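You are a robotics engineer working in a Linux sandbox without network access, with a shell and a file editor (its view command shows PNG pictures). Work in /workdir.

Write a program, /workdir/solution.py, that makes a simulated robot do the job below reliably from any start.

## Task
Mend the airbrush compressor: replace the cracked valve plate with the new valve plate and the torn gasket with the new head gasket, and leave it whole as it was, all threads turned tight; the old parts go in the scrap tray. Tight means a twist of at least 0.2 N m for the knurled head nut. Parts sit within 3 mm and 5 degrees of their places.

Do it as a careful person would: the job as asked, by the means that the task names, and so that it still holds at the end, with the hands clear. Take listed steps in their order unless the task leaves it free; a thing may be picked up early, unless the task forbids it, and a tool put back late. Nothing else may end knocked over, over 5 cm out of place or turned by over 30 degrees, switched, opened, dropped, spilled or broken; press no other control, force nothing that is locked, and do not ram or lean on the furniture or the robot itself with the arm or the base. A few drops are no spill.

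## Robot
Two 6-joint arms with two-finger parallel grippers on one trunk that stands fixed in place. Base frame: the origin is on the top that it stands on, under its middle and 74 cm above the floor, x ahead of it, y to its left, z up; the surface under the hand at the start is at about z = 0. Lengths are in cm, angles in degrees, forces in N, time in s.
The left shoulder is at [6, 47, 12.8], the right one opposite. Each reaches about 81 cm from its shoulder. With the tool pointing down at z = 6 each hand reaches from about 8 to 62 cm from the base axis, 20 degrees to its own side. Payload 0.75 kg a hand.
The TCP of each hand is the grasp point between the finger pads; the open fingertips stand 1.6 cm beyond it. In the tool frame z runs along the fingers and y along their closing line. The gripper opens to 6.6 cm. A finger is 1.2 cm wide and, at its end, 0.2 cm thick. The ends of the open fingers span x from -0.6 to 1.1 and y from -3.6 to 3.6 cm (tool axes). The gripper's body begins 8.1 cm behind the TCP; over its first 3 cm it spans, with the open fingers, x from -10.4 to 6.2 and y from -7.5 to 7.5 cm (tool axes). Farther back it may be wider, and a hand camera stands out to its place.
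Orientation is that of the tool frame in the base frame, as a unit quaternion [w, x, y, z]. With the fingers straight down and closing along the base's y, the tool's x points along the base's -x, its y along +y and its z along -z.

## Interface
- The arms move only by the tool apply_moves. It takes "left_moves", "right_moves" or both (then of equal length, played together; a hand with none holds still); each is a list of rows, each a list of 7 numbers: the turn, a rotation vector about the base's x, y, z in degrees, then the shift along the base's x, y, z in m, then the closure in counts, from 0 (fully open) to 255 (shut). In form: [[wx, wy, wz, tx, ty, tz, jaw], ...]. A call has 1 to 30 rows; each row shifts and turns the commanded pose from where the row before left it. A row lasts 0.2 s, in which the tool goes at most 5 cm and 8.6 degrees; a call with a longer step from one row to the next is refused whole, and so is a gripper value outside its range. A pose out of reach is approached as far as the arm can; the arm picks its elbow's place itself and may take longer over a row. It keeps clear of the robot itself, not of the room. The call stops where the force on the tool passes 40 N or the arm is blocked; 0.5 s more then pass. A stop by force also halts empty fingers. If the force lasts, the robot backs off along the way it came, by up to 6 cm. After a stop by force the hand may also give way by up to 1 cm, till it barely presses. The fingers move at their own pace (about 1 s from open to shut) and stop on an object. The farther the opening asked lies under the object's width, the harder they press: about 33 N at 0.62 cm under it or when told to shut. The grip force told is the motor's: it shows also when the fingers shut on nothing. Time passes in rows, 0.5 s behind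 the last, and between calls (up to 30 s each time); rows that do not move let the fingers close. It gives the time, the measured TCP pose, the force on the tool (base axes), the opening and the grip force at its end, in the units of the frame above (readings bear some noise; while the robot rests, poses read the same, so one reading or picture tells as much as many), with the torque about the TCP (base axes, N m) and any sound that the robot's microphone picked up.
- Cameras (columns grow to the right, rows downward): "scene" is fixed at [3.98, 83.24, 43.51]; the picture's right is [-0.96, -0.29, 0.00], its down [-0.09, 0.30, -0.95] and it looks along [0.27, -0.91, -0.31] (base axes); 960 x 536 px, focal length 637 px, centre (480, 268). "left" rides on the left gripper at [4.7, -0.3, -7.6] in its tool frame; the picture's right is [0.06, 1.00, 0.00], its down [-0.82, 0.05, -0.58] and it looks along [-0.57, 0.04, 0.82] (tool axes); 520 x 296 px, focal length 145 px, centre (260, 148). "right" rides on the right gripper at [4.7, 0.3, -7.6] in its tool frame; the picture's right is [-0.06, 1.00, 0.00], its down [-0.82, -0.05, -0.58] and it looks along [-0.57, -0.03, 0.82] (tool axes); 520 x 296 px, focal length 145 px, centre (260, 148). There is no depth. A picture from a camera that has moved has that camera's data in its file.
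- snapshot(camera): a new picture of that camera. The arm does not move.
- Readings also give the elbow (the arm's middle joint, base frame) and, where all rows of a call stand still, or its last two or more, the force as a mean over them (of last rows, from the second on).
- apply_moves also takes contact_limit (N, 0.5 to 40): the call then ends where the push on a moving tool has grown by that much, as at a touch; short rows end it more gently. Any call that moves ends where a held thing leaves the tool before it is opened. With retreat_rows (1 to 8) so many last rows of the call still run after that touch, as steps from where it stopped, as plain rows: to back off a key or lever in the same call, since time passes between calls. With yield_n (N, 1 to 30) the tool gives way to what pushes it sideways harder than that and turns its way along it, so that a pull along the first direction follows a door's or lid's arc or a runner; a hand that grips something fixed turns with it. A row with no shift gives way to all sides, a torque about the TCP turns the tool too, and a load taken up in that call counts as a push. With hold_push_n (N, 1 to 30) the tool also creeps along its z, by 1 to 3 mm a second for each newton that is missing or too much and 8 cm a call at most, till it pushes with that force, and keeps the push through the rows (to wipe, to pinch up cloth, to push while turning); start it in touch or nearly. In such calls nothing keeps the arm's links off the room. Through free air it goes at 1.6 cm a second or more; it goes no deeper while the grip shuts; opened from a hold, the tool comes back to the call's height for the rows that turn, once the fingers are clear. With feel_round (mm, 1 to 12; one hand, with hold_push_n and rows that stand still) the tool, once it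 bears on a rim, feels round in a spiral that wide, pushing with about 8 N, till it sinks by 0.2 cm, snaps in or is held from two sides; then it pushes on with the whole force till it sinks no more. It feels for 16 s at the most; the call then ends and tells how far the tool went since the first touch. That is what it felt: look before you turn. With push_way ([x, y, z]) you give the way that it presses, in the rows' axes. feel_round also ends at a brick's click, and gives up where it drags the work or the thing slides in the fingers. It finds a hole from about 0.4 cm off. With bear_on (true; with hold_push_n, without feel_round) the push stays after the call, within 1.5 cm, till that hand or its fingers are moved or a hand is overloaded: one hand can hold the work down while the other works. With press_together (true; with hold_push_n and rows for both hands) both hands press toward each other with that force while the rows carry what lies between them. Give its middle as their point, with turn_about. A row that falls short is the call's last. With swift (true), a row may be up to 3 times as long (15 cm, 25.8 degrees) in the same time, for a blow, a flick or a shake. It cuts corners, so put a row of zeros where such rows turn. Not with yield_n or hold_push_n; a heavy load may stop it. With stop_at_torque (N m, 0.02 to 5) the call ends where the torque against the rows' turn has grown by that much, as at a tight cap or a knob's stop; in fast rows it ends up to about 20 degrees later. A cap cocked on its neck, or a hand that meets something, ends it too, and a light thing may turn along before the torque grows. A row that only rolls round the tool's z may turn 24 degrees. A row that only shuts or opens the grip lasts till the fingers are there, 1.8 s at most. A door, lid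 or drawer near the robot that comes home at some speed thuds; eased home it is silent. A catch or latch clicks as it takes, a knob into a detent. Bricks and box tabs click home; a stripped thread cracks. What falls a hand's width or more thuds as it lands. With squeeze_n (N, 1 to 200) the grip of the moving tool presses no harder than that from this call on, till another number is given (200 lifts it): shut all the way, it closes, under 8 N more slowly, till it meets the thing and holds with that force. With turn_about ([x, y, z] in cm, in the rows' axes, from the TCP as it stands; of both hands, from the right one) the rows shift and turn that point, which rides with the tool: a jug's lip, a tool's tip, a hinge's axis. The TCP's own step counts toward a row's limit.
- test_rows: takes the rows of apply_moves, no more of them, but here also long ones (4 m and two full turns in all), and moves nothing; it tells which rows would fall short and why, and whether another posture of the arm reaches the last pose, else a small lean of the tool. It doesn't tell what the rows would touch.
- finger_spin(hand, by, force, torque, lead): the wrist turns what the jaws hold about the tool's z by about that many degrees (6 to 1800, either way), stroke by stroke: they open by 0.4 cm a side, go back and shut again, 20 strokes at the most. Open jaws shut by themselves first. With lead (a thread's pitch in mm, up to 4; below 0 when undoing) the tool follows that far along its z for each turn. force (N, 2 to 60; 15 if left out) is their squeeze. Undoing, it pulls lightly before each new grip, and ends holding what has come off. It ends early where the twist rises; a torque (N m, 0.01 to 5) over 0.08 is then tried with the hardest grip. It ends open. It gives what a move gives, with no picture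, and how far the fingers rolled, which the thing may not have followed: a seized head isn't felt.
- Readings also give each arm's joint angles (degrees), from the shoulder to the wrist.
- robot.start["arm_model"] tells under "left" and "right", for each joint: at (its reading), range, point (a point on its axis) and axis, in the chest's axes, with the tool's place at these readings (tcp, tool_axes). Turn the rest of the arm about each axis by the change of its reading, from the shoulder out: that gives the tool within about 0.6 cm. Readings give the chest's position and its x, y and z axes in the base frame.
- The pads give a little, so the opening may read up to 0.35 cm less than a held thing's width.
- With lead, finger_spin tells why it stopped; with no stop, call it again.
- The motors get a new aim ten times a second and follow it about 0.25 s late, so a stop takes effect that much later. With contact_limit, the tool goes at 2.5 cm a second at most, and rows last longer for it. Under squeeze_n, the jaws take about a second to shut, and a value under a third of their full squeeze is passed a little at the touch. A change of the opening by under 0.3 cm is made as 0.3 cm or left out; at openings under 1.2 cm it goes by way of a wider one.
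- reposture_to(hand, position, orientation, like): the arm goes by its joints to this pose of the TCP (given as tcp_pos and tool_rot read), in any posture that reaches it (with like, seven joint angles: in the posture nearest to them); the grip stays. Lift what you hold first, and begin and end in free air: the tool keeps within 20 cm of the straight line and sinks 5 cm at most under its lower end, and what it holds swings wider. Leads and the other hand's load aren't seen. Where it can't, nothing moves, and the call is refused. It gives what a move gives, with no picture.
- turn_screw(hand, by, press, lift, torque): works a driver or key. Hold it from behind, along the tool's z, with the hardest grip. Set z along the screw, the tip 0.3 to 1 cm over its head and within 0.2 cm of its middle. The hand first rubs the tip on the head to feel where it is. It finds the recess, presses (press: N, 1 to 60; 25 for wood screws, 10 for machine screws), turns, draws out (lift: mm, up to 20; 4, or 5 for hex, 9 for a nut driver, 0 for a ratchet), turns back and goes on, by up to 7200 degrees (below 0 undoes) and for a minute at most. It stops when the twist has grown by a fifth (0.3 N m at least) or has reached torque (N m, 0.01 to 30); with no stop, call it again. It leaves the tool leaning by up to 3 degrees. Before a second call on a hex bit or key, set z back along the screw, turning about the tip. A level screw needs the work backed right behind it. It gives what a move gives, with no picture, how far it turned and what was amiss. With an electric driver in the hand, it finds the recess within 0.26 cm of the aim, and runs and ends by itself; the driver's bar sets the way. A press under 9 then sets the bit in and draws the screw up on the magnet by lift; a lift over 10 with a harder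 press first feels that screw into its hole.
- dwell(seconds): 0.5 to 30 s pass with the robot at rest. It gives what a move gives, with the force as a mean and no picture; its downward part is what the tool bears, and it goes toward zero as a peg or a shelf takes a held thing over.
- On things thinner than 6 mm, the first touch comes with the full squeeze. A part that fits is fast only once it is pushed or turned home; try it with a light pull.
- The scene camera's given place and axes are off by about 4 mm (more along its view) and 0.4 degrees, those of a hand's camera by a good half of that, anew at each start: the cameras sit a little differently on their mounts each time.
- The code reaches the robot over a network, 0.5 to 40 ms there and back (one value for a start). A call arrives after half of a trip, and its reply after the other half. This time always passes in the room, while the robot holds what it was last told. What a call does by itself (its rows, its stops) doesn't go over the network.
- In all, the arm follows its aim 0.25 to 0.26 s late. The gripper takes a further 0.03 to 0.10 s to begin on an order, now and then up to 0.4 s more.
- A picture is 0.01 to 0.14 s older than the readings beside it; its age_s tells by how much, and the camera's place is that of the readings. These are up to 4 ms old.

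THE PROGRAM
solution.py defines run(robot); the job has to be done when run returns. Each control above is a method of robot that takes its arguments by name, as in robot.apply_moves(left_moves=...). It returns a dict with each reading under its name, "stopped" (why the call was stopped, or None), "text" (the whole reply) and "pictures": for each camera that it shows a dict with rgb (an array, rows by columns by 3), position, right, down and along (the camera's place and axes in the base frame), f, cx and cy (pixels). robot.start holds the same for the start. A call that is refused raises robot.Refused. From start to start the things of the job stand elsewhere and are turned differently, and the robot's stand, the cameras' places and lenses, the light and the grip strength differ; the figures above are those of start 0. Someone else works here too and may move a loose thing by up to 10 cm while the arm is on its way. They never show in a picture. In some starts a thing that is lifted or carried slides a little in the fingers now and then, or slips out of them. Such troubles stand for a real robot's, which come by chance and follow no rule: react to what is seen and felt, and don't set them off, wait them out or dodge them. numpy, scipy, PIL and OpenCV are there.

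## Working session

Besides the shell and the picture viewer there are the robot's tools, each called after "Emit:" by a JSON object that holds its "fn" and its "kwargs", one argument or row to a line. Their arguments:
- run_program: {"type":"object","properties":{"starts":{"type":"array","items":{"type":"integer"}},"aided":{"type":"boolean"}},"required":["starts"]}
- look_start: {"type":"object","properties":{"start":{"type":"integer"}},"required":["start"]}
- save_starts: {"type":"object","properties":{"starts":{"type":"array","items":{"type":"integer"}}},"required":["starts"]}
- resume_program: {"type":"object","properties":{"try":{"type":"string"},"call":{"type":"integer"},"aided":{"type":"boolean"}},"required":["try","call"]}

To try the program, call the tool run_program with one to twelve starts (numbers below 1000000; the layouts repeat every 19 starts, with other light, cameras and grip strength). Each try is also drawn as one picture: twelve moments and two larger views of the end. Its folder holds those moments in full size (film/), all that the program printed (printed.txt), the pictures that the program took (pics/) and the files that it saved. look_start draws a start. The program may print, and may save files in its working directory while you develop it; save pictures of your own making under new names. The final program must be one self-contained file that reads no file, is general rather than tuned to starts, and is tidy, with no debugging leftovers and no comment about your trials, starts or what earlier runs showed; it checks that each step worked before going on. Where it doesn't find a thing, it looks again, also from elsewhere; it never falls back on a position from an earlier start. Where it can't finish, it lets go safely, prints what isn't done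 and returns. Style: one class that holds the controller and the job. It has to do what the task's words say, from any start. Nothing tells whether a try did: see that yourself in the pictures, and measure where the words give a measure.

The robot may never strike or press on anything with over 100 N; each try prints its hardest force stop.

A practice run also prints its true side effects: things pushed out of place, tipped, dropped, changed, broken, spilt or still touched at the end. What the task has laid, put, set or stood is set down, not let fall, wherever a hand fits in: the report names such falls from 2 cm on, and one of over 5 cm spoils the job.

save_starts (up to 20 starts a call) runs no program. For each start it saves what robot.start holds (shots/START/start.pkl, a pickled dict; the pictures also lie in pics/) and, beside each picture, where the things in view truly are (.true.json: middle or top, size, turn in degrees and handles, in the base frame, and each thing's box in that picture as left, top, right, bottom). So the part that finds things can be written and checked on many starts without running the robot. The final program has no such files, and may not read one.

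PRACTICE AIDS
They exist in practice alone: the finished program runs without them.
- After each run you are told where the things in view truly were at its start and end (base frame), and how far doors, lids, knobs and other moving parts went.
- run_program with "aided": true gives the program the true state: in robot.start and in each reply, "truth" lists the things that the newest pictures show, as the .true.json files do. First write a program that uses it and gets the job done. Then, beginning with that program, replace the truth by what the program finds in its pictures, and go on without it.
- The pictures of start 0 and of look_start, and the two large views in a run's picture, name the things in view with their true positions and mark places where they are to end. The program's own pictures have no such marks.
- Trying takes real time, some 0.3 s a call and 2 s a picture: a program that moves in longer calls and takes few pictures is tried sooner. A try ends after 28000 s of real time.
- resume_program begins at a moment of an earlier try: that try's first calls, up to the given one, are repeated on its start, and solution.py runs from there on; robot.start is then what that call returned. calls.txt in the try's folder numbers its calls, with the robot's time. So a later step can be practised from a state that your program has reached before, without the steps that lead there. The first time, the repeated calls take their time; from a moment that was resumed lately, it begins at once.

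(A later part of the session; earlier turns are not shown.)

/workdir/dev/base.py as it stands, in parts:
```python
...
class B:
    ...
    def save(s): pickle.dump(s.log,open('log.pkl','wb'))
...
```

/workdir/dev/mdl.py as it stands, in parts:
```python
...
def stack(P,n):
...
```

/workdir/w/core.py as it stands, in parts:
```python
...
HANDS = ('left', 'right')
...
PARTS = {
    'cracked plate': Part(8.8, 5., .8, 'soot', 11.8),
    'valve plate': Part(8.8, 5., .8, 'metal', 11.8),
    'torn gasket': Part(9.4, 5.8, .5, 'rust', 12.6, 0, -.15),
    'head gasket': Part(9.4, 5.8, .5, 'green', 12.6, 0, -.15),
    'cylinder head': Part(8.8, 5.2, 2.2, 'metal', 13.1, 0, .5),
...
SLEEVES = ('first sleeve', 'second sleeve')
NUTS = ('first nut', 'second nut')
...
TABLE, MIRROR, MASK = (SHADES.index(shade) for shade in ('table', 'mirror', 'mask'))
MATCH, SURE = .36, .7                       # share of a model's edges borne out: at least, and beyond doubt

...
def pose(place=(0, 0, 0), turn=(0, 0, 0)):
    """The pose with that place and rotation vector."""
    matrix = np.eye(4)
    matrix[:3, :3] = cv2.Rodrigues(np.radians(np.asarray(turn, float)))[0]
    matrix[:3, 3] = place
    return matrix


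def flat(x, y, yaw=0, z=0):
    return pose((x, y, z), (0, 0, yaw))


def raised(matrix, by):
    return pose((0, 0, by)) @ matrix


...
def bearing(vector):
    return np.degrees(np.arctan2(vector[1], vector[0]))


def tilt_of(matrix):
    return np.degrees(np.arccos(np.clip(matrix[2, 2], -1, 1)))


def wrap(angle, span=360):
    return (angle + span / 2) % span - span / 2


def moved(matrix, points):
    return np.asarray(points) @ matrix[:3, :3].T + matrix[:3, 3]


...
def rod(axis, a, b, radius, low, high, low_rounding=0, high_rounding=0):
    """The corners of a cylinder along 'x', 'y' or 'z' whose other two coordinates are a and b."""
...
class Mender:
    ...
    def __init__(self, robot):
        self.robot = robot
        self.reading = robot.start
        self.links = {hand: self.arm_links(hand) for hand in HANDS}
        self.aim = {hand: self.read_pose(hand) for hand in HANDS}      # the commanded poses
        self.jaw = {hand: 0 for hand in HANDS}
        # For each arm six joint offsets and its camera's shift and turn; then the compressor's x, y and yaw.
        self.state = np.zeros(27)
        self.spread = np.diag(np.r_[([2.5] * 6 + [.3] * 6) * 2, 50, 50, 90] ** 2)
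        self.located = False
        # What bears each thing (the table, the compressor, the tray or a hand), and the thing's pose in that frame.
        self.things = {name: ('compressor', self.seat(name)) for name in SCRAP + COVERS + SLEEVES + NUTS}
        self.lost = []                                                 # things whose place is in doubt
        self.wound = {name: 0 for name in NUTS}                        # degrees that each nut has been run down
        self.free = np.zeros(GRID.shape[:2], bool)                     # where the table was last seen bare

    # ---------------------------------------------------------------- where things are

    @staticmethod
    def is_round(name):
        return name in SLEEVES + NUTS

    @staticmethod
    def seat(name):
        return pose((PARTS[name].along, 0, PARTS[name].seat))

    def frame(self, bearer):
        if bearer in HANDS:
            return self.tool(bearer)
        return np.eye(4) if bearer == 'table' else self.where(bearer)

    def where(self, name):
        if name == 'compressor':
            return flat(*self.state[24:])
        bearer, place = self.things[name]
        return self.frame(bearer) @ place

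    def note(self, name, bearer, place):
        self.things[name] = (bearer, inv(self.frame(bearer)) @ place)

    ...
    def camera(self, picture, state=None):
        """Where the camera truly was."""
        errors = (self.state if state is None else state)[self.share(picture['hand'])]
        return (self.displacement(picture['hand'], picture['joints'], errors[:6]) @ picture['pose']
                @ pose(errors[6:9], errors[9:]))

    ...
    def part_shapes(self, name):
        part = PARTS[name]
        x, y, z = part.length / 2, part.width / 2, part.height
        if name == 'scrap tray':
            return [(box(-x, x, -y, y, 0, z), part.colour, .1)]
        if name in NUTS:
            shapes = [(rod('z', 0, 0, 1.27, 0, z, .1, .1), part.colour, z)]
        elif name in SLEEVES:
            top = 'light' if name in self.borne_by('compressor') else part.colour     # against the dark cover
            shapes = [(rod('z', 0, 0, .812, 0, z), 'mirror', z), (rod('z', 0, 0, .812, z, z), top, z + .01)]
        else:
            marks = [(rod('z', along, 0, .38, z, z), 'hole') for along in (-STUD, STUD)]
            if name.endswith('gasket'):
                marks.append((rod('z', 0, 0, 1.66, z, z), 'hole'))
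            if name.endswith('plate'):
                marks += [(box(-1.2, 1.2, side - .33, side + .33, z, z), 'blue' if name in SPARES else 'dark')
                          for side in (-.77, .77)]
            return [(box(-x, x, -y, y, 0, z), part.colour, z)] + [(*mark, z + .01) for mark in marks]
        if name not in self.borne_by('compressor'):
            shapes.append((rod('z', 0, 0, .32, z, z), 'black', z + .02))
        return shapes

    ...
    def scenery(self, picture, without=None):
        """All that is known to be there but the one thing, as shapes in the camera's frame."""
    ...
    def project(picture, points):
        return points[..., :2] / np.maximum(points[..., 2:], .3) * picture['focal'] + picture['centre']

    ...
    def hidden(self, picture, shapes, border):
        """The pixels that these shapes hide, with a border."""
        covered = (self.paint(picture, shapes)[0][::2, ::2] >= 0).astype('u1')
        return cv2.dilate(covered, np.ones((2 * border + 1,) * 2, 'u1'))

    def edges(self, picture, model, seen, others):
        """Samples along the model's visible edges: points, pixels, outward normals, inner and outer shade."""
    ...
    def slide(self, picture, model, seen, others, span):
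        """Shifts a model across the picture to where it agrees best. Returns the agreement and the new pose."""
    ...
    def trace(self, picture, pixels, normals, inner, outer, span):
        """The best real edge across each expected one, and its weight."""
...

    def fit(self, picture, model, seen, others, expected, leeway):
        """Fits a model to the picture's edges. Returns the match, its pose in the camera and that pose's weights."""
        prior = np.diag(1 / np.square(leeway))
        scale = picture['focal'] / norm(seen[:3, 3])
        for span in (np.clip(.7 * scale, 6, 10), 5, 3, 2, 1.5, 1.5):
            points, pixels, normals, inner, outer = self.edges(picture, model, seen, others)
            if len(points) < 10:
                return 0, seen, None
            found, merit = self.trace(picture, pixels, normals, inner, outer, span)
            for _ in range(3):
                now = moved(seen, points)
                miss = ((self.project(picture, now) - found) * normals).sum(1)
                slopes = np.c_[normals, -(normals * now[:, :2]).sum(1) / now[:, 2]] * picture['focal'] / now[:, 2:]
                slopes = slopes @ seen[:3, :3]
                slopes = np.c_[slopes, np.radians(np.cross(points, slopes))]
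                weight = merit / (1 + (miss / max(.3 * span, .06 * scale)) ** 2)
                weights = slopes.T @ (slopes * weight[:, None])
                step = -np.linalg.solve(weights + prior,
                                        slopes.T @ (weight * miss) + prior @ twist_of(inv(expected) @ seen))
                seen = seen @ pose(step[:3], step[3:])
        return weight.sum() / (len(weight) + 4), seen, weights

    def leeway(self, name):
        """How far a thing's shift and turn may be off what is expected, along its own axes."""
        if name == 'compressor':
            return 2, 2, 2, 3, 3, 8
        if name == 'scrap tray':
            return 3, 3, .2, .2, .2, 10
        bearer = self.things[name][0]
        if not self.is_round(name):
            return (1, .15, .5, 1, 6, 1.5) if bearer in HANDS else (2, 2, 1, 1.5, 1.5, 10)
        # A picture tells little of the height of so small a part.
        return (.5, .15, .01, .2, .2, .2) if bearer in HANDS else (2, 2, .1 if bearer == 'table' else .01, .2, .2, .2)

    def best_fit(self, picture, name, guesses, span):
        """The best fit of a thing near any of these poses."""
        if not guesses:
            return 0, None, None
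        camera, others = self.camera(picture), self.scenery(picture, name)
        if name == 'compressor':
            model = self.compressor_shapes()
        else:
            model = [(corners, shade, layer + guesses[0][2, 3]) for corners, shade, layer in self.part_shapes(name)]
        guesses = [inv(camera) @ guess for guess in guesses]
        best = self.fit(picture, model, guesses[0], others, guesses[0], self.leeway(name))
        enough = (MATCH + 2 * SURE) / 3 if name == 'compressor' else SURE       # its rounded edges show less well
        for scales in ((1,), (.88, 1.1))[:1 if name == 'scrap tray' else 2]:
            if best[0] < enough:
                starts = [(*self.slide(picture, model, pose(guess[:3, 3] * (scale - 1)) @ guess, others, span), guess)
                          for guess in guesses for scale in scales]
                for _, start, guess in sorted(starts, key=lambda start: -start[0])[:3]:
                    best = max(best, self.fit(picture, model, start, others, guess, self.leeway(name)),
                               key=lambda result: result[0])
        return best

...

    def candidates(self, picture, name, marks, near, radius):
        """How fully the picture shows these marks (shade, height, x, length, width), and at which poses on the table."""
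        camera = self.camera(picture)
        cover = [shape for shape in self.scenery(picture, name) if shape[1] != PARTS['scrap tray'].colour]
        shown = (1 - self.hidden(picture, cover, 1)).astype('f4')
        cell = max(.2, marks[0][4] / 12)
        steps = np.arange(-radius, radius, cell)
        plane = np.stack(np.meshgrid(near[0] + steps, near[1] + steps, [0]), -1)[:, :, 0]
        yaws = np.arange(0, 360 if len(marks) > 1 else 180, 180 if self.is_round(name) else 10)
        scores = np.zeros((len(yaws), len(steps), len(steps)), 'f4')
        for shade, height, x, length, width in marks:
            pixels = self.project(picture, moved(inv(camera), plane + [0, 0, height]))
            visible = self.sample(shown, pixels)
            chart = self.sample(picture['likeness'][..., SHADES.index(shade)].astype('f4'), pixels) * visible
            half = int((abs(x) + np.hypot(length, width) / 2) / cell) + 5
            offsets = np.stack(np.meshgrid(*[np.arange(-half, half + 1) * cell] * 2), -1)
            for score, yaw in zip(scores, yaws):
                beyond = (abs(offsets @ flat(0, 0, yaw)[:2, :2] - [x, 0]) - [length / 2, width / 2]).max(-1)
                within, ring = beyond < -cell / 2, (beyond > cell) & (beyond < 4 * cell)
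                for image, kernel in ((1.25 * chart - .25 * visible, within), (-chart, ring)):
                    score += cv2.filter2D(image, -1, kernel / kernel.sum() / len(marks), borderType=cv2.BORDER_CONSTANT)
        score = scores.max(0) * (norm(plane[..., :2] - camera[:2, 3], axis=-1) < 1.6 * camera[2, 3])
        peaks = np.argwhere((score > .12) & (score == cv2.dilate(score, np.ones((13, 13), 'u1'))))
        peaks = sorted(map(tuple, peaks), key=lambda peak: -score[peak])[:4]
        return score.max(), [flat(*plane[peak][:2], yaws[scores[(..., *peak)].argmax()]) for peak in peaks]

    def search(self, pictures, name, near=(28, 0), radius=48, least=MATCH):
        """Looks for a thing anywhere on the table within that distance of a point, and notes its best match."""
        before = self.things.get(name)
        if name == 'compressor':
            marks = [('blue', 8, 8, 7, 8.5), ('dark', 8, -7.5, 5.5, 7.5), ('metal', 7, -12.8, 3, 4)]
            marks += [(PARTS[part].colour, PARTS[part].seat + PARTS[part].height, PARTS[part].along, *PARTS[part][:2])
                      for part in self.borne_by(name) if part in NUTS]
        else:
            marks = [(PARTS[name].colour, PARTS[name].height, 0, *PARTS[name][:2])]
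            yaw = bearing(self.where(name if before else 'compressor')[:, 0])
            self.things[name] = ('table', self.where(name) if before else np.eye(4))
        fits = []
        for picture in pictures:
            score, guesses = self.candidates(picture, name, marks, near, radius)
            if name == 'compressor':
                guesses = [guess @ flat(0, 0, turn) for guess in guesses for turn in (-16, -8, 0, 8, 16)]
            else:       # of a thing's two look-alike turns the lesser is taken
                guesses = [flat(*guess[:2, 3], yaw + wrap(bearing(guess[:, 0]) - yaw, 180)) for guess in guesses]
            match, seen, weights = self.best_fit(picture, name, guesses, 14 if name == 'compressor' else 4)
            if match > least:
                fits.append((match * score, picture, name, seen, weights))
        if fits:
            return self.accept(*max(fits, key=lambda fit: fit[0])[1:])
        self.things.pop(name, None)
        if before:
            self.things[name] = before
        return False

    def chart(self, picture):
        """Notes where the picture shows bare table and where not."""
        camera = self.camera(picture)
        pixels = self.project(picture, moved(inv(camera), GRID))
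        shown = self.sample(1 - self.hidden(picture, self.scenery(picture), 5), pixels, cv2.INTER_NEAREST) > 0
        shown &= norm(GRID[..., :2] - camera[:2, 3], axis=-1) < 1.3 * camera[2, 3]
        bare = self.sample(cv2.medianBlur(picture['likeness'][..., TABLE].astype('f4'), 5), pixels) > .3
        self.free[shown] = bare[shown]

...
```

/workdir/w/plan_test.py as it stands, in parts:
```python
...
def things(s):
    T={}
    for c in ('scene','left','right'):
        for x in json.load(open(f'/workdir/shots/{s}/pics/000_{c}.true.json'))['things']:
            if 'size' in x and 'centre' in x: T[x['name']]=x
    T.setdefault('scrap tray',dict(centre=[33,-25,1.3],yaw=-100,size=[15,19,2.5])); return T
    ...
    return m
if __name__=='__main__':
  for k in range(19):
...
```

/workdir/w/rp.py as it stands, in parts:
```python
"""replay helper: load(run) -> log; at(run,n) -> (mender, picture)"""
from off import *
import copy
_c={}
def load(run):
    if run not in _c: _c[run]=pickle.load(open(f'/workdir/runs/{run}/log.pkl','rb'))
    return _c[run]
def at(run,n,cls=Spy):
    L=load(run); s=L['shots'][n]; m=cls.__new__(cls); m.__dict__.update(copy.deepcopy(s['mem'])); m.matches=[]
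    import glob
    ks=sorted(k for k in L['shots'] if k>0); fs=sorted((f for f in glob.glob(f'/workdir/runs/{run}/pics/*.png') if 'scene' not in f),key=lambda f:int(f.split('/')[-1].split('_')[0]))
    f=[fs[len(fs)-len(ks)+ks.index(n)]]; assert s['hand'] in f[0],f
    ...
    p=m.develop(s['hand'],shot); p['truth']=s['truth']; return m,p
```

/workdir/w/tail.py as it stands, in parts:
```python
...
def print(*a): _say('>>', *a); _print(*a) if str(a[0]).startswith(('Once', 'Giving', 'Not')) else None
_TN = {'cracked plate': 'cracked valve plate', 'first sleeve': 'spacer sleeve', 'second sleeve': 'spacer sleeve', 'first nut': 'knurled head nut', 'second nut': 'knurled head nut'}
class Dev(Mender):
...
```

```bash
cd /workdir/runs; for d in 024_*; do echo "== $d"; grep -E "^DROP|REGRIP|^GONE.*False" $d/trace.txt | sed -E 's/ yaw .*//; s/DROP //; s/ +/ /g' | cut -c1-120; done
```

```text
== 024_start20
REGRIPPED
111 117 first nut | plain from [20.68 1.21 0.98] to [20.13 1.48 0.7 ] tilt 0
GONE first nut False
REGRIPPED
237 243 second nut | plain from [19.52 6.04 0.53] to [19.2 6.3 0.7] tilt 0
282 282 first sleeve | home from [-2.93 0.18 19.64] to [-3.62 0.05 16.9 ] tilt 0
346 352 second sleeve | ODD from [19.95 2.79 2.89] to [-3.64 0.06 16.9 ] tilt 0
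379 379 head cover | home from [ 0.22 0.15 19.17] to [-0.51 0.1 15.9 ] tilt 0
463 463 cylinder head | home from [ 0.01 0.01 21.09] to [-0.45 0.01 14.2 ] tilt 0
551 551 torn gasket | home from [ 0.16 0.18 17.28] to [-0.52 0.1 12.9 ] tilt 0
645 645 cracked plate | home from [ 0.06 0.16 17.12] to [-0.53 0.1 12.2 ] tilt 0
732 738 valve plate | ODD from [-17.47 -6.88 12.72] to [-23.35 -9.75 1.5 ] tilt 12
763 769 head gasket | ODD from [-7.73 -0.67 20.76] to [-23.36 -0.01 0.7 ] tilt 176
797 803 cylinder head | plain from [20.82 -3.79 12.04] to [23.44 -3.69 1.1 ] tilt 0
900 906 head cover | ODD from [-0.18 -0.1 20.91] to [-0.42 -0.21 19.1 ] tilt 29
GONE first sleeve False
GONE second nut False
== 024_start21
111 117 first nut | plain from [ -9.95 -16.77 3.12] to [-11.92 -14.95 0.7 ] tilt 0
194 200 second nut | plain from [21.13 1.53 1.1 ] to [20.36 1.59 0.7 ] tilt 0
253 253 first sleeve | home from [-3.17 -0.05 16.93] to [-3.35 -0.01 16.9 ] tilt 0
326 326 second sleeve | home from [ 5.89 -0.76 20.52] to [ 3.05 -0.05 16.9 ] tilt 0
GONE second sleeve False
403 409 head cover | plain from [29.52 -2.25 1.72] to [29.51 -2.58 0.6 ] tilt 0
440 440 cylinder head | home from [ 0.09 0.18 17.65] to [ 0.15 -0.17 14.2 ] tilt 0
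534 534 torn gasket | home from [-0.07 0.12 20.09] to [-0.07 0.01 12.9 ] tilt 0
628 628 cracked plate | home from [-0.07 0.07 17.56] to [-0.15 0.04 12.2 ] tilt 0
716 722 valve plate | ODD from [-9.54 -6.11 21.12] to [-13.51 -7.41 0.8 ] tilt 5
749 757 head gasket | ODD from [ 0.09 0.27 19.69] to [ 6.63 14.11 2.5 ] tilt 180
GONE cylinder head False
844 850 head cover | plain from [29.49 -2.3 1.54] to [29.61 -2.04 0.6 ] tilt 0
949 955 first sleeve | ODD from [-3.42 -2.13 21.06] to [-1.61 -6.53 0.7 ] tilt 90
979 985 first nut | plain from [-11.8 -14.76 2.17] to [-12.1 -14.89 0.7 ] tilt 0
1069 1075 second nut | ODD from [ 3.06 -0. 20.51] to [23.26 19.83 1.6 ] tilt 0
== 024_start23
REGRIPPED
124 130 first nut | plain from [ 11.57 -15.12 0.62] to [ 11.87 -14.93 0.7 ] tilt 0
GONE first nut False
240 246 second nut | plain from [ 5.85 -4.92 20.48] to [38.35 -1.98 0.7 ] tilt 0
289 295 first sleeve | ODD from [ 11.49 -15.25 1.31] to [ 10.06 -14.58 0.7 ] tilt 90
GONE second sleeve False
463 463 head cover | home from [ 0.06 -0.04 19.69] to [ 0.27 0.45 15.9 ] tilt 0
538 546 cylinder head | ODD from [ 13.7 -13.71 11.41] to [ -6.41 -30.83 2.6 ] tilt 90
579 579 torn gasket | home from [-0.06 0.05 17.95] to [ 0.27 0.53 12.9 ] tilt 0
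670 670 cracked plate | home from [-0.06 -0.04 20.9 ] to [ 0.28 0.43 12.2 ] tilt 0
752 758 valve plate | plain from [ -8.51 -23.32 4.63] to [-14.38 -19.93 0.4 ] tilt 0
864 870 head gasket | ODD from [-11. -19.02 4.87] to [-14.45 -13.63 0.7 ] tilt 5
900 900 head cover | home from [-0.07 0.07 20.89] to [ 0.15 0.55 13.2 ] tilt 0
932 932 second nut | UNSEEN from [31.31 -1.53 4.77]
== 024_start24
105 111 first nut | plain from [-5.1 -9.14 15.97] to [ 4.17 -17.12 0.7 ] tilt 0
REGRIPPED
217 223 first sleeve | ODD from [ -6.39 -16.82 2.02] to [ -8.07 -17.92 0.7 ] tilt 90
246 252 second sleeve | ODD from [ 3.2 -0.1 20.57] to [28.91 1.77 0.7 ] tilt 90
281 281 head cover | home from [-0.4 -6.5 20.52] to [-0.03 0.37 15.9 ] tilt 0
GONE head cover False
GONE cylinder head False
GONE torn gasket False
GONE cracked plate False
643 649 valve plate | ODD from [-0.22 -0.06 21.37] to [ 6.39 -16. 1.2 ] tilt 161
674 680 head gasket | ODD from [-8.79 -3.39 21.13] to [-14.88 -4.47 0.7 ] tilt 4
785 791 first nut | ODD from [-0.18 -7.48 20.75] to [ 7.03 -11.66 1.5 ] tilt 0
818 824 second nut | ODD from [10.3 -1.42 18.1 ] to [23.86 1.97 1.2 ] tilt 90
== 024_start27
REGRIPPED
114 120 first nut | plain from [-14.05 -10.27 0.56] to [-14.3 -10.33 0.7 ] tilt 0
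230 238 second nut | ODD from [20.77 2.85 3.86] to [-43.32 -10.15 26.1 ] tilt 12
262 268 first sleeve | plain from [-7. -4.39 20.57] to [ -4.06 -26.43 0.6 ] tilt 0
325 331 second sleeve | ODD from [20.78 2.82 7.01] to [16.56 4.19 0.7 ] tilt 90
361 367 head cover | plain from [-12.9 -12.89 4.08] to [-11.72 -13.82 0.6 ] tilt 0
401 401 cylinder head | home from [ 0. 0.09 19.85] to [-0.21 0.05 14.2 ] tilt 0
500 500 torn gasket | home from [-0.02 -0.08 20.04] to [-0.24 0.07 12.9 ] tilt 0
604 604 cracked plate | home from [-0.01 0.03 20.89] to [-0.18 0.08 12.2 ] tilt 0
690 696 valve plate | ODD from [-23.44 -6.08 8.86] to [-27.63 -6.73 2. ] tilt 0
717 723 head gasket | ODD from [-29.26 2.62 2.63] to [-29.36 2.67 1.9 ] tilt 0
748 754 cylinder head | plain from [-11.46 -8.56 18.53] to [-16.14 -13.41 1.1 ] tilt 0
847 853 head cover | plain from [ -6.97 -14.86 9.86] to [ -7.11 -14.9 0.6 ] tilt 0
958 958 first sleeve | UNSEEN from [ -4.08 -26.47 10.17]
995 995 first nut | UNSEEN from [-3.08 0.29 21.32]
== 024_start28
REGRIPPED
119 125 first nut | plain from [-17.52 -9.06 0.6 ] to [-18.03 -9.51 0.7 ] tilt 0
232 238 second nut | ODD from [-17.51 -8.98 2.98] to [-18.14 -10.78 1.2 ] tilt 90
262 262 first sleeve | home from [-3.39 -0.01 18.95] to [-3.25 -0.55 16.9 ] tilt 0
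GONE first sleeve False
331 337 second sleeve | ODD from [ 2.97 0.07 19.77] to [-3.26 -0.56 16.9 ] tilt 0
369 375 head cover | ODD from [-21.45 -1.07 9.78] to [-19.05 -3.8 1. ] tilt 167
402 402 cylinder head | home from [-0.08 -0.16 16.7 ] to [-0.1 -0.56 14.2 ] tilt 0
496 496 torn gasket | home from [-0. -0.11 20.33] to [-0.13 -0.59 12.9 ] tilt 0
638 638 cracked plate | home from [ 0.02 -0. 18.18] to [-0.2 -0.53 12.2 ] tilt 0
777 783 valve plate | ODD from [ 0.28 0.01 20.54] to [ 0.01 -0.53 19.4 ] tilt 0
808 814 head gasket | ODD from [-14.09 17.07 8.08] to [-16.36 20.59 1.9 ] tilt 0
838 844 cylinder head | ODD from [-4.39 -1.12 21.37] to [-18.18 -14.39 2.3 ] tilt 31
902 902 first nut | plain from [-3.05 0.18 20.69] to [-0.98 26.21 0.7 ] tilt 0
== 024_start30
REGRIPPED
113 119 first nut | plain from [-20.44 3.14 1.09] to [-20.07 2.74 0.7 ] tilt 2
GONE first nut False
227 235 second nut | ODD from [ 10.57 -15.59 1.91] to [-30.88 28.95 25.7 ] tilt 11
263 269 first sleeve | ODD from [-3.19 0.06 21.2 ] to [-12.65 -17.07 0.7 ] tilt 90
296 302 second sleeve | ODD from [ 5.84 -21.38 1.96] to [ 3.39 -18.33 0.7 ] tilt 90
335 341 head cover | plain from [-21.94 -1.33 3.82] to [-22.15 -1.6 0.6 ] tilt 0
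374 374 cylinder head | home from [-0. 0.13 19.81] to [-0.16 -0.24 14.2 ] tilt 0
465 465 torn gasket | home from [-0.03 0.03 20.83] to [-0.12 -0.36 12.9 ] tilt 0
564 564 cracked plate | home from [ 0.1 0.04 21.31] to [-0.27 -0.46 12.2 ] tilt 0
654 660 valve plate | ODD from [-16.69 15.7 7.19] to [-19.52 18.53 2. ] tilt 0
682 688 head gasket | ODD from [-12.01 24.29 2.57] to [-12.04 23.97 1.9 ] tilt 0
714 720 cylinder head | ODD from [-13.02 5.43 18.31] to [-19.97 8.44 1.5 ] tilt 10
746 752 head cover | plain from [-22.18 -1.33 6.1 ] to [-22.39 -1.88 0.6 ] tilt 0
== 024_start32
226 226 first nut | home from [-3.08 -0.05 19.12] to [-3.01 0.17 18.7 ] tilt 0
392 398 second nut | plain from [25.85 -8.38 2.2 ] to [26.24 -8.5 0.7 ] tilt 0
421 427 first sleeve | ODD from [ 9.11 -3.35 17.6 ] to [ 10.49 -12.12 0.6 ] tilt 180
454 460 second sleeve | plain from [18.79 -6.67 2.17] to [18.31 -6.54 0.6 ] tilt 0
486 486 head cover | home from [ 0.07 -0.11 19.41] to [ 0.26 0.16 15.9 ] tilt 0
GONE cylinder head False
GONE torn gasket False
GONE cracked plate False
697 703 valve plate | ODD from [-12.3 -20.65 4.6 ] to [-17.29 -19.28 2. ] tilt 0
727 733 head gasket | ODD from [-17.49 -11.72 11.54] to [-19.66 -10.28 1.9 ] tilt 0
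GONE head cover False
779 785 second sleeve | plain from [18.64 -6.64 6.27] to [18.36 -7.25 0.6 ] tilt 0
GONE second sleeve False
== 024_start34
114 120 first nut | ODD from [-8.63 -0.62 20.78] to [-2.61 -2.61 17. ] tilt 169
190 197 second nut | ODD from [-19.97 -2.06 2.28] to [-21.37 -1.53 1.3 ] tilt 86
222 222 first sleeve | home from [-3.4 0.12 18.71] to [-3.34 0.04 16.9 ] tilt 0
289 295 second sleeve | ODD from [-19.84 5.66 2.88] to [-3.43 -0.01 16.9 ] tilt 0
322 328 head cover | plain from [-0.01 13.65 11.49] to [-0.58 14.59 0.6 ] tilt 0
366 366 cylinder head | home from [ 0.02 -0.04 21.36] to [-0.27 -0.02 14.2 ] tilt 0
466 466 torn gasket | home from [-3.23 -4.49 20.46] to [-0.41 0. 12.9 ] tilt 0
GONE torn gasket False
GONE cracked plate False
744 750 valve plate | ODD from [ 0.09 0.12 20.93] to [-1.53 10.01 1.7 ] tilt 15
778 784 head gasket | ODD from [ 0.04 -0.05 19.52] to [-0.28 0.12 13.4 ] tilt 0
809 815 cylinder head | plain from [-17.32 3.86 13.31] to [-24.61 5.78 1.1 ] tilt 0
GONE cylinder head False
== 024_start37
111 117 first nut | ODD from [-7.23 -8.87 17.99] to [ -8.61 -13.69 1.2 ] tilt 90
192 198 second nut | plain from [-14.32 -10.68 0.57] to [-13.16 -9.77 0.7 ] tilt 0
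231 237 first sleeve | ODD from [-13.37 -18.06 2.72] to [-13.98 -18.55 0.7 ] tilt 90
269 275 second sleeve | plain from [ -6.93 -20.57 1.67] to [ -7.01 -20.39 0.6 ] tilt 0
303 303 head cover | home from [-0.1 -0.02 18.22] to [ 0.26 0.16 15.9 ] tilt 0
379 379 cylinder head | home from [-0.12 -0.12 16.71] to [ 0.38 0.04 14.2 ] tilt 0
490 496 torn gasket | ODD from [ 0.42 -3.92 20.77] to [ 0.37 0.03 18.2 ] tilt 11
GONE cracked plate False
620 626 valve plate | ODD from [ 0.01 0.04 20.66] to [ 0.18 -0.01 19.4 ] tilt 0
REGRIPPED
655 661 head gasket | ODD from [ 0.14 0.02 20.22] to [-0.89 -1.14 23.5 ] tilt 1
686 692 cylinder head | plain from [-13.82 11. 2.02] to [-13.49 11.54 1.1 ] tilt 0
GONE cylinder head False
2232 2232 head cover | UNSEEN from [ 0.27 0.03 20.14]
2255 2261 second sleeve | plain from [ -7.1 -20.74 1.29] to [ -7.37 -20.66 0.6 ] tilt 0
GONE second sleeve False
```

```bash
cd /workdir/w; cat > dr.py <<'E'
"""drop cases: list of (run,name,[picture numbers],truth)"""
from rp import *
import re,glob
TN={'cracked plate':'cracked valve plate','first sleeve':'spacer sleeve','second sleeve':'spacer sleeve','first nut':'knurled head nut','second nut':'knurled head nut'}
def cases(pat='024_*'):
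    out=[]
    for d in sorted(glob.glob('/workdir/runs/'+pat)):
        run=d.split('/')[-1]; prev=''
        for l in open(d+'/trace.txt'):
            r=re.match(r'DROP (\d+) (\d+) (\w+ \w+) \| (\w+) from .* tilt (\d+) yaw (\S+) (\[.*\])',l)
            if r and int(r[2])>int(r[1]):
                ns=[n for n in load(run)['shots'] if int(r[1])<n<=int(r[2])]; c=np.array(eval(r[7]))
                if c[2]<21 and not (r[3] in SLEEVES and c[2]>16) and prev!='REGRIPPED': out.append(dict(run=run,name=r[3],ns=sorted(ns),kind=r[4],tilt=int(r[5]),yaw=float(r[6]),c=c))
            if l.startswith(('REGR','DROP')): prev=l.strip()
    return out
if __name__=='__main__':
    ims=[]
    C=[c for c in cases() if c['kind']=='ODD' and (c['name'] in NUTS+SLEEVES)==(sys.argv[1]=='r')]
    for k,c in enumerate(C):
        m,p=at(c['run'],c['ns'][0]); q=moved(inv(m.camera(p)),c['c']); u=m.project(p,q); h=(3.5 if sys.argv[1]=='r' else 8)*p['focal']/q[2]
        im=cv2.warpAffine(p['rgb'].astype('u1'),np.array([[100/h,0,100-u[0]*100/h],[0,100/h,100-u[1]*100/h]]),(200,200),flags=cv2.INTER_CUBIC)
        cv2.putText(im,'%d %s %d z%.1f'%(k,c['name'][-6:],c['tilt'],c['c'][2]),(2,12),0,.45,(255,255,0),1); ims.append(im)
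    while len(ims)%6: ims.append(ims[0]*0)
    Image.fromarray(np.vstack([np.hstack(ims[i:i+6]) for i in range(0,len(ims),6)])).save('/workdir/m%s.png'%sys.argv[1])
E
python3 dr.py r; python3 dr.py f; python3 -c "
from PIL import Image; import numpy as np
Image.fromarray(np.vstack([np.array(Image.open('/workdir/m%s.png'%k)) for k in 'rf'])).save('/workdir/m.png')"
```

```text
(no output)
```

View /workdir/m.png

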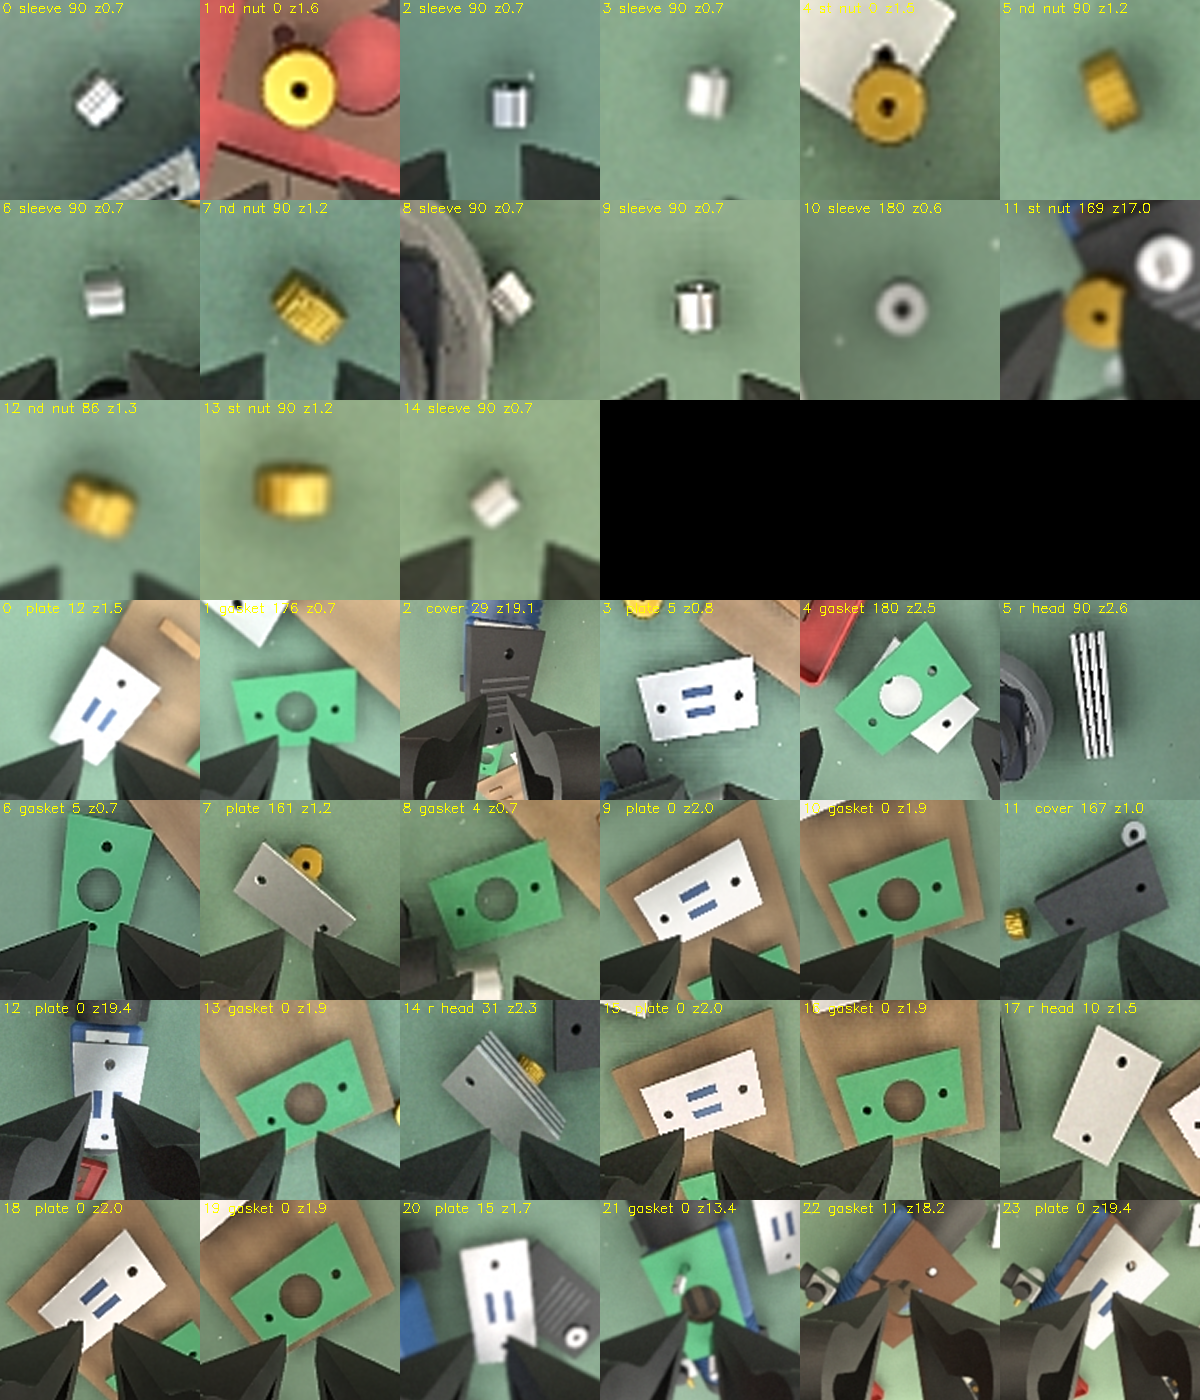

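```bash
cd /workdir/w; cp core.py core_024.py; python3 bench.py table 1 > bench_before.txt 2>&1; cat bench_before.txt; python3 - <<'E'
s=open('core.py').read()
def rep(a,b):
    global s
    assert s.count(a)==1,(a,s.count(a)); s=s.replace(a,b)
# frames
rep("        return np.eye(4) if bearer == 'table' else self.where(bearer)","        return np.eye(4) if bearer in ('table', 'astray') else self.where(bearer)")
rep('''        # What bears each thing (the table, the compressor, the tray or a hand), and the thing's pose in that frame.
''','''        # What bears each thing (the table, the compressor, the tray or a hand), and the thing's pose in that frame.
        # A part that has fallen and does not lie flat on the table is 'astray'.
''')
rep('''    def note(self, name, bearer, place):''','''    @staticmethod
    def middle(name, place):
        return moved(place, (0, 0, PARTS[name].height / 2))

    @staticmethod
    def turned(name, place, turn):
        """A part's pose after a turn about its middle, in its own axes."""
        half = PARTS[name].height / 2
        return place @ pose((0, 0, half), turn) @ pose((0, 0, -half))

    def on_its_side(self, name):
        return self.is_round(name) and self.things[name][0] == 'astray' and tilt_of(self.where(name)) > 45

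    def note(self, name, bearer, place):''')
rep('''        if name in NUTS:
            shapes = [(rod('z', 0, 0, 1.27''','''        if self.on_its_side(name):
            return [(rod('z', 0, 0, y - .06, 0, z), part.colour, part.width)]
        if name in NUTS:
            shapes = [(rod('z', 0, 0, 1.27''')
rep('''    def fit(self, picture, model, seen, others, expected, leeway):
        """Fits a model to the picture's edges. Returns the match, its pose in the camera and that pose's weights."""
        prior = np.diag(1 / np.square(leeway))
''','''    def fit(self, picture, model, seen, others, expected, prior):
        """Fits a model to the picture's edges. Returns the match, its pose in the camera and that pose's weights."""
''')
rep('''        # A picture tells little of the height of so small a part.
        return (.5, .15, .01, .2, .2, .2) if bearer in HANDS else (2, 2, .1 if bearer == 'table' else .01, .2, .2, .2)
''','''        # A picture tells little of the height of so small a part.
        if self.on_its_side(name):
            return .1, 2, 2, 10, .2, .2
        return (.5, .15, .01, .2, .2, .2) if bearer in HANDS else (2, 2, .01 if bearer == 'compressor' else .1, .2, .2, .2)
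''')
rep('''        guesses = [inv(camera) @ guess for guess in guesses]
        best = self.fit(picture, model, guesses[0], others, guesses[0], self.leeway(name))
''','''        guesses, prior = [inv(camera) @ guess for guess in guesses], np.diag(1 / np.square(self.leeway(name)))
        best = self.fit(picture, model, guesses[0], others, guesses[0], prior)
''')
rep('''                    best = max(best, self.fit(picture, model, start, others, guess, self.leeway(name)),
                               key=lambda result: result[0])
''','''                    best = max(best, self.fit(picture, model, start, others, guess, prior), key=lambda fit: fit[0])
''')
rep('''    def candidates(self, picture, name, marks, near, radius):
        """How fully the picture shows these marks (shade, height, x, length, width), and at which poses on the table."""
        camera = self.camera(picture)
        cover = [shape for shape in self.scenery(picture, name) if shape[1] != PARTS['scrap tray'].colour]
        shown = (1 - self.hidden(picture, cover, 1)).astype('f4')
        cell = max(.2, marks[0][4] / 12)
        steps = np.arange(-radius, radius, cell)
        plane = np.stack(np.meshgrid(near[0] + steps, near[1] + steps, [0]), -1)[:, :, 0]
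''','''    def unexplained(self, picture, name, level):
        """The pixels where a thing at that level could show: all but what stands higher or is of its colour."""
        colour = PARTS[name].colour if name in PARTS else None
        kin = next((group for group in KINDRED if colour in group), (colour,))
        shapes = [shape for shape in self.scenery(picture, name) if shape[1] in kin or shape[2] > level + 2.9]
        return (1 - self.hidden(picture, shapes, 1)).astype('f4')

    def candidates(self, picture, name, marks, near, radius, level=0):
        """Level poses at which the picture shows these marks (shade, height, x, length, width), each with a score."""
        camera, shown = self.camera(picture), self.unexplained(picture, name, level)
        cell = max(.2, marks[0][4] / 12)
        steps = np.arange(-radius, radius, cell)
        plane = np.stack(np.meshgrid(near[0] + steps, near[1] + steps, [level]), -1)[:, :, 0]
''')
rep("axis=-1) < 1.6 * camera[2, 3])","axis=-1) < 1.6 * (camera[2, 3] - level))")
rep('''        return score.max(), [flat(*plane[peak][:2], yaws[scores[(..., *peak)].argmax()]) for peak in peaks]
''','''        return [(score[peak], flat(*plane[peak][:2], yaws[scores[(..., *peak)].argmax()], level)) for peak in peaks]
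''')
rep('''            score, guesses = self.candidates(picture, name, marks, near, radius)
            if name == 'compressor':
                guesses = [guess @ flat(0, 0, turn) for guess in guesses for turn in (-16, -8, 0, 8, 16)]
            else:       # of a thing's two look-alike turns the lesser is taken
                guesses = [flat(*guess[:2, 3], yaw + wrap(bearing(guess[:, 0]) - yaw, 180)) for guess in guesses]
''','''            found = self.candidates(picture, name, marks, near, radius)
            if name == 'compressor':
                guesses = [guess @ flat(0, 0, turn) for _, guess in found for turn in (-16, -8, 0, 8, 16)]
            else:       # of a thing's two look-alike turns the lesser is taken
                guesses = [flat(*guess[:2, 3], yaw + wrap(bearing(guess[:, 0]) - yaw, 180)) for _, guess in found]
''')
rep("fits.append((match * score, picture","fits.append((match * found[0][0], picture")
rep('''    def chart(self, picture):''','''    def suspects(self, picture, name):
        """Where a fallen part might lie, on the table or on the compressor, each place with a score."""
        part, camera = PARTS[name], self.camera(picture)
        areas = [(camera[:2, 3], 40, 0)] + [(self.state[24:26], radius, level) for radius, level in ((14, 10), (7, 17))]
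        return [found for area in areas if area[2] < camera[2, 3] - 9
                for found in self.candidates(picture, name, [(part.colour, part.height, 0, *part[:2])], *area)]

    def triangulate(self, pictures, name, place):
        """Fits a part to several pictures in turn, its height and tilt free. Returns the match and its pose."""
        self.things[name] = ('astray', place)
        shapes, spread, matches = self.part_shapes(name), np.diag([2., 2, 2, 12, 12, 12]) ** 2, []
        for picture in pictures * 2:
            camera, others = self.camera(picture), self.scenery(picture, name)
            model = [(corners, shade, layer + self.middle(name, place)[2]) for corners, shade, layer in shapes]
            expected = inv(camera) @ place
            start = self.slide(picture, model, expected, others, 8 if len(matches) < len(pictures) else 2)[1]
            match, seen, weights = self.fit(picture, model, start, others, expected, inv(spread))
            matches.append(match)
            if match > .2:
                place, spread = camera @ seen, inv(inv(spread) + weights) + np.diag([.1] * 3 + [1] * 3) ** 2
        return np.mean(sorted(matches[len(pictures):])[-2:]), place

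    def attitude(self, pictures, name, guess):
        """How a fallen part lies near a level pose: the best match of all ways, and that pose."""
        if self.is_round(name):
            starts = [self.turned(name, guess @ flat(0, 0, yaw, .3), (0, 90, 0)) for yaw in (0, 45, 90, 135)]
        else:
            starts = [self.turned(name, raised(guess, 1), turn) for turn in ((20, 0, 0), (-20, 0, 0), (0, 15, 0), (0, -15, 0))]
        return max((self.triangulate(pictures, name, start) for start in [guess] + starts), key=lambda fit: fit[0])

    def chart(self, picture):''')
rep('''MATCH, SURE = .36''','''KINDRED = ('dark', 'metal', 'grey', 'light', 'black', 'hole', 'mirror', 'mask'), ('rust', 'soot')    # easily confused
MATCH, SURE = .36''')
open('core.py','w').write(s)
E
cat > dt.py <<'E'
from dr import *
from multiprocessing import Pool
def one(c):
    t=time.time(); mp=[at(c['run'],n) for n in c['ns']]; m=mp[-1][0]; P=[p for _,p in mp]; name=c['name']
    S=sorted([s for p in P[:1] for s in m.suspects(p,name)],key=lambda s:-s[0]); t1=time.time()-t
    cam=m.camera(P[0])[:3,3]
    def off(g):
        a=m.middle(name,g)-cam; b=c['c']-cam; return norm(np.cross(a/norm(a),b))
    rank=[k for k,s in enumerate(S) if off(s[1])<2.5 and abs(s[1][2,3]-c['c'][2])<6]
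    line='%s %d %s tilt %d z %.1f | n %d rank %s'%(c['run'][4:],c['ns'][0],name,c['tilt'],c['c'][2],len(S),rank[:1])
    if not rank: return line+' NOT SUSPECTED'
    mt,pl=m.attitude(P,name,S[rank[0]][1]); e=m.middle(name,pl)-c['c']; tt=min(c['tilt'],180-c['tilt'])
    line+=' score %.2f match %.2f err %s tilt %.0f'%(S[rank[0]][0],mt,e.round(1),tilt_of(pl))
    if tt>60: line+=' axis %.0f vs yaw %.0f'%(wrap(bearing(pl[:,2]),180),c['yaw'])
    wrong=[s for k,s in enumerate(S) if k not in rank and off(s[1])>4][:1]
    if wrong: line+=' | false %.2f %.2f'%(wrong[0][0],m.attitude(P,name,wrong[0][1])[0])
    return line+' %.0f/%.0fs'%(t1,time.time()-t)+(' BAD' if norm(e)>1.1 or abs(tilt_of(pl)-tt)>(25 if m.is_round(name) else 6) else '')
if __name__=='__main__':
    C=cases(); C=[c for c in C if c['kind']=='ODD' or sys.argv[1]=='all']; C.sort(key=lambda c:c['name'].split()[1])
    for l in Pool(2).imap(one,C): print(l)
E
python3 dt.py odd
```

```text
nut {'good': 31} match pct [0.58 0.65 0.7 ]
sleeve {'good': 30} match pct [0.7  0.82 0.84]
head cover {'good': 15} match pct [0.78 0.79 0.83]
cylinder head {'good': 16} match pct [0.71 0.72 0.8 ]
torn gasket {'good': 15} match pct [0.63 0.65 0.7 ]
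cracked plate {'good': 15} match pct [0.54 0.75 0.81]
valve plate {'good': 12} match pct [0.59 0.72 0.81]
head gasket {'good': 10} match pct [0.69 0.73 0.78]
144 19.784072637557983
start20 902 head cover tilt 29 z 19.1 | n 4 rank [] NOT SUSPECTED
start28 371 head cover tilt 167 z 1.0 | n 1 rank [0] score 0.74 match 0.70 err [0.3 0.  0.2] tilt 14 0/1s
start20 765 head gasket tilt 176 z 0.7 | n 1 rank [0] score 0.55 match 0.69 err [ 0.5 -0.9 -0.1] tilt 6 0/1s
start21 753 head gasket tilt 180 z 2.5 | n 1 rank [0] score 0.52 match 0.67 err [-0.2 -0.1 -0.1] tilt 1 0/1s
start23 866 head gasket tilt 5 z 0.7 | n 1 rank [0] score 0.54 match 0.70 err [-0.5  0.6 -0.1] tilt 4 0/1s
start24 676 head gasket tilt 4 z 0.7 | n 1 rank [0] score 0.64 match 0.70 err [-0.2 -0.2 -0.1] tilt 6 0/1s
start27 719 head gasket tilt 0 z 1.9 | n 1 rank [0] score 0.55 match 0.72 err [-0.1 -0.1 -0.1] tilt 1 0/1s
start28 810 head gasket tilt 0 z 1.9 | n 1 rank [0] score 0.51 match 0.68 err [0.4 0.3 0.1] tilt 2 0/1s
start30 684 head gasket tilt 0 z 1.9 | n 1 rank [0] score 0.55 match 0.74 err [ 0.3  0.3 -0.1] tilt 1 0/1s
start32 729 head gasket tilt 0 z 1.9 | n 1 rank [0] score 0.56 match 0.72 err [-0.2  0.2  0.2] tilt 1 0/1s
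start34 780 head gasket tilt 0 z 13.4 | n 4 rank [1] score 0.23 match 0.55 err [ 0.4 -0.   1.1] tilt 14 | false 0.14 0.11 0/2s BAD
start37 492 torn gasket tilt 11 z 18.2 | n 6 rank [3] score 0.13 match 0.56 err [ 0.   0.3 -0. ] tilt 10 | false 0.12 0.28 0/2s
start23 542 cylinder head tilt 90 z 2.6 | n 5 rank [] NOT SUSPECTED
start28 840 cylinder head tilt 31 z 2.3 | n 4 rank [1] score 0.68 match 0.69 err [ 0.4 -0.2 -0. ] tilt 32 | false 0.87 0.57 0/2s
start30 716 cylinder head tilt 10 z 1.5 | n 4 rank [0] score 0.92 match 0.82 err [0.4 0.2 0. ] tilt 13 | false 0.80 0.65 0/2s
start21 1071 second nut tilt 0 z 1.6 | n 5 rank [0] score 0.46 match 0.59 err [-0.3 -0.2 -0.6] tilt 6 | false 0.33 0.09 0/1s
start24 787 first nut tilt 0 z 1.5 | n 1 rank [0] score 0.75 match 0.65 err [-0.4 -0.3 -0.3] tilt 5 0/1s
start24 820 second nut tilt 90 z 1.2 | n 1 rank [0] score 0.41 match 0.53 err [-0.5 -0.  -0.1] tilt 88 axis -4 vs yaw 85 0/1s
start28 234 second nut tilt 90 z 1.2 | n 3 rank [0] score 0.53 match 0.61 err [ 0.3 -0.1  0. ] tilt 93 axis 65 vs yaw -28 | false 0.18 0.08 0/2s
start34 116 first nut tilt 169 z 17.0 | n 4 rank [2] score 0.54 match 0.50 err [ 0.2 -0.1  0.1] tilt 10 | false 0.15 0.16 0/2s
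start34 193 second nut tilt 86 z 1.3 | n 4 rank [0] score 0.50 match 0.60 err [-0.1  0.  -0. ] tilt 92 axis 88 vs yaw -8 | false 0.13 0.13 0/1s
start37 113 first nut tilt 90 z 1.2 | n 4 rank [0] score 0.31 match 0.56 err [-0.5  0.4  0.3] tilt 90 axis -65 vs yaw -164 | false 0.20 0.20 0/2s
start20 734 valve plate tilt 12 z 1.5 | n 3 rank [0] score 0.71 match 0.64 err [ 0.6 -0.9  0.4] tilt 15 | false 0.67 0.08 0/2s BAD
start21 718 valve plate tilt 5 z 0.8 | n 4 rank [0] score 0.82 match 0.84 err [-0.1 -0.1  0. ] tilt 4 | false 0.73 0.03 0/2s
start24 645 valve plate tilt 161 z 1.2 | n 5 rank [0] score 0.78 match 0.52 err [-0.4 -0.5 -0. ] tilt 26 | false 0.56 0.08 0/2s BAD
start27 692 valve plate tilt 0 z 2.0 | n 2 rank [0] score 0.74 match 0.76 err [-0.1 -0.1 -0. ] tilt 1 | false 0.42 0.16 0/2s
start28 779 valve plate tilt 0 z 19.4 | n 6 rank [5] score 0.13 match 0.25 err [-0.8  1.4  1.2] tilt 21 | false 0.71 0.07 0/2s BAD
start30 656 valve plate tilt 0 z 2.0 | n 1 rank [0] score 0.71 match 0.74 err [ 0.3  0.2 -0.1] tilt 3 0/1s
start32 699 valve plate tilt 0 z 2.0 | n 2 rank [1] score 0.66 match 0.79 err [-0.1  0.1  0.1] tilt 1 | false 0.78 0.08 0/2s
start34 746 valve plate tilt 15 z 1.7 | n 3 rank [0] score 0.54 match 0.66 err [ 0.4 -0.3  0.1] tilt 17 | false 0.36 0.28 0/2s
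start37 622 valve plate tilt 0 z 19.4 | n 8 rank [6] score 0.21 match 0.45 err [0.3 0.4 1.1] tilt 34 | false 0.71 0.06 0/2s BAD
start21 951 first sleeve tilt 90 z 0.7 | n 8 rank [0] score 0.72 match 0.50 err [-0.2  0.   0.4] tilt 96 axis 79 vs yaw 158 | false 0.62 0.32 0/2s
start23 291 first sleeve tilt 90 z 0.7 | n 4 rank [1] score 0.68 match 0.54 err [-0.3  0.4  0.3] tilt 81 axis 53 vs yaw -31 | false 0.73 0.14 0/1s
start24 248 second sleeve tilt 90 z 0.7 | n 4 rank [0] score 0.76 match 0.47 err [-0.3  0.1 -0.6] tilt 83 axis -35 vs yaw 147 | false 0.59 0.07 0/2s
start27 327 second sleeve tilt 90 z 0.7 | n 5 rank [0] score 0.66 match 0.39 err [-0.3 -0.2  0.3] tilt 89 axis -9 vs yaw -114 | false 0.61 0.12 0/2s
start30 265 first sleeve tilt 90 z 0.7 | n 6 rank [5] score 0.49 match 0.45 err [0.2 0.1 0.2] tilt 95 axis -48 vs yaw 43 | false 0.61 0.01 0/1s
start30 298 second sleeve tilt 90 z 0.7 | n 4 rank [0] score 0.70 match 0.51 err [0.1 0.2 0.3] tilt 82 axis 81 vs yaw -14 | false 0.60 0.13 0/1s
start32 423 first sleeve tilt 180 z 0.6 | n 8 rank [0] score 0.87 match 0.69 err [ 0.1  0.2 -0. ] tilt 4 | false 0.62 0.16 0/2s
start37 233 first sleeve tilt 90 z 0.7 | n 4 rank [0] score 0.69 match 0.49 err [-0.3  0.1  0.5] tilt 95 axis 51 vs yaw 147 | false 0.59 0.11 0/2s
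```

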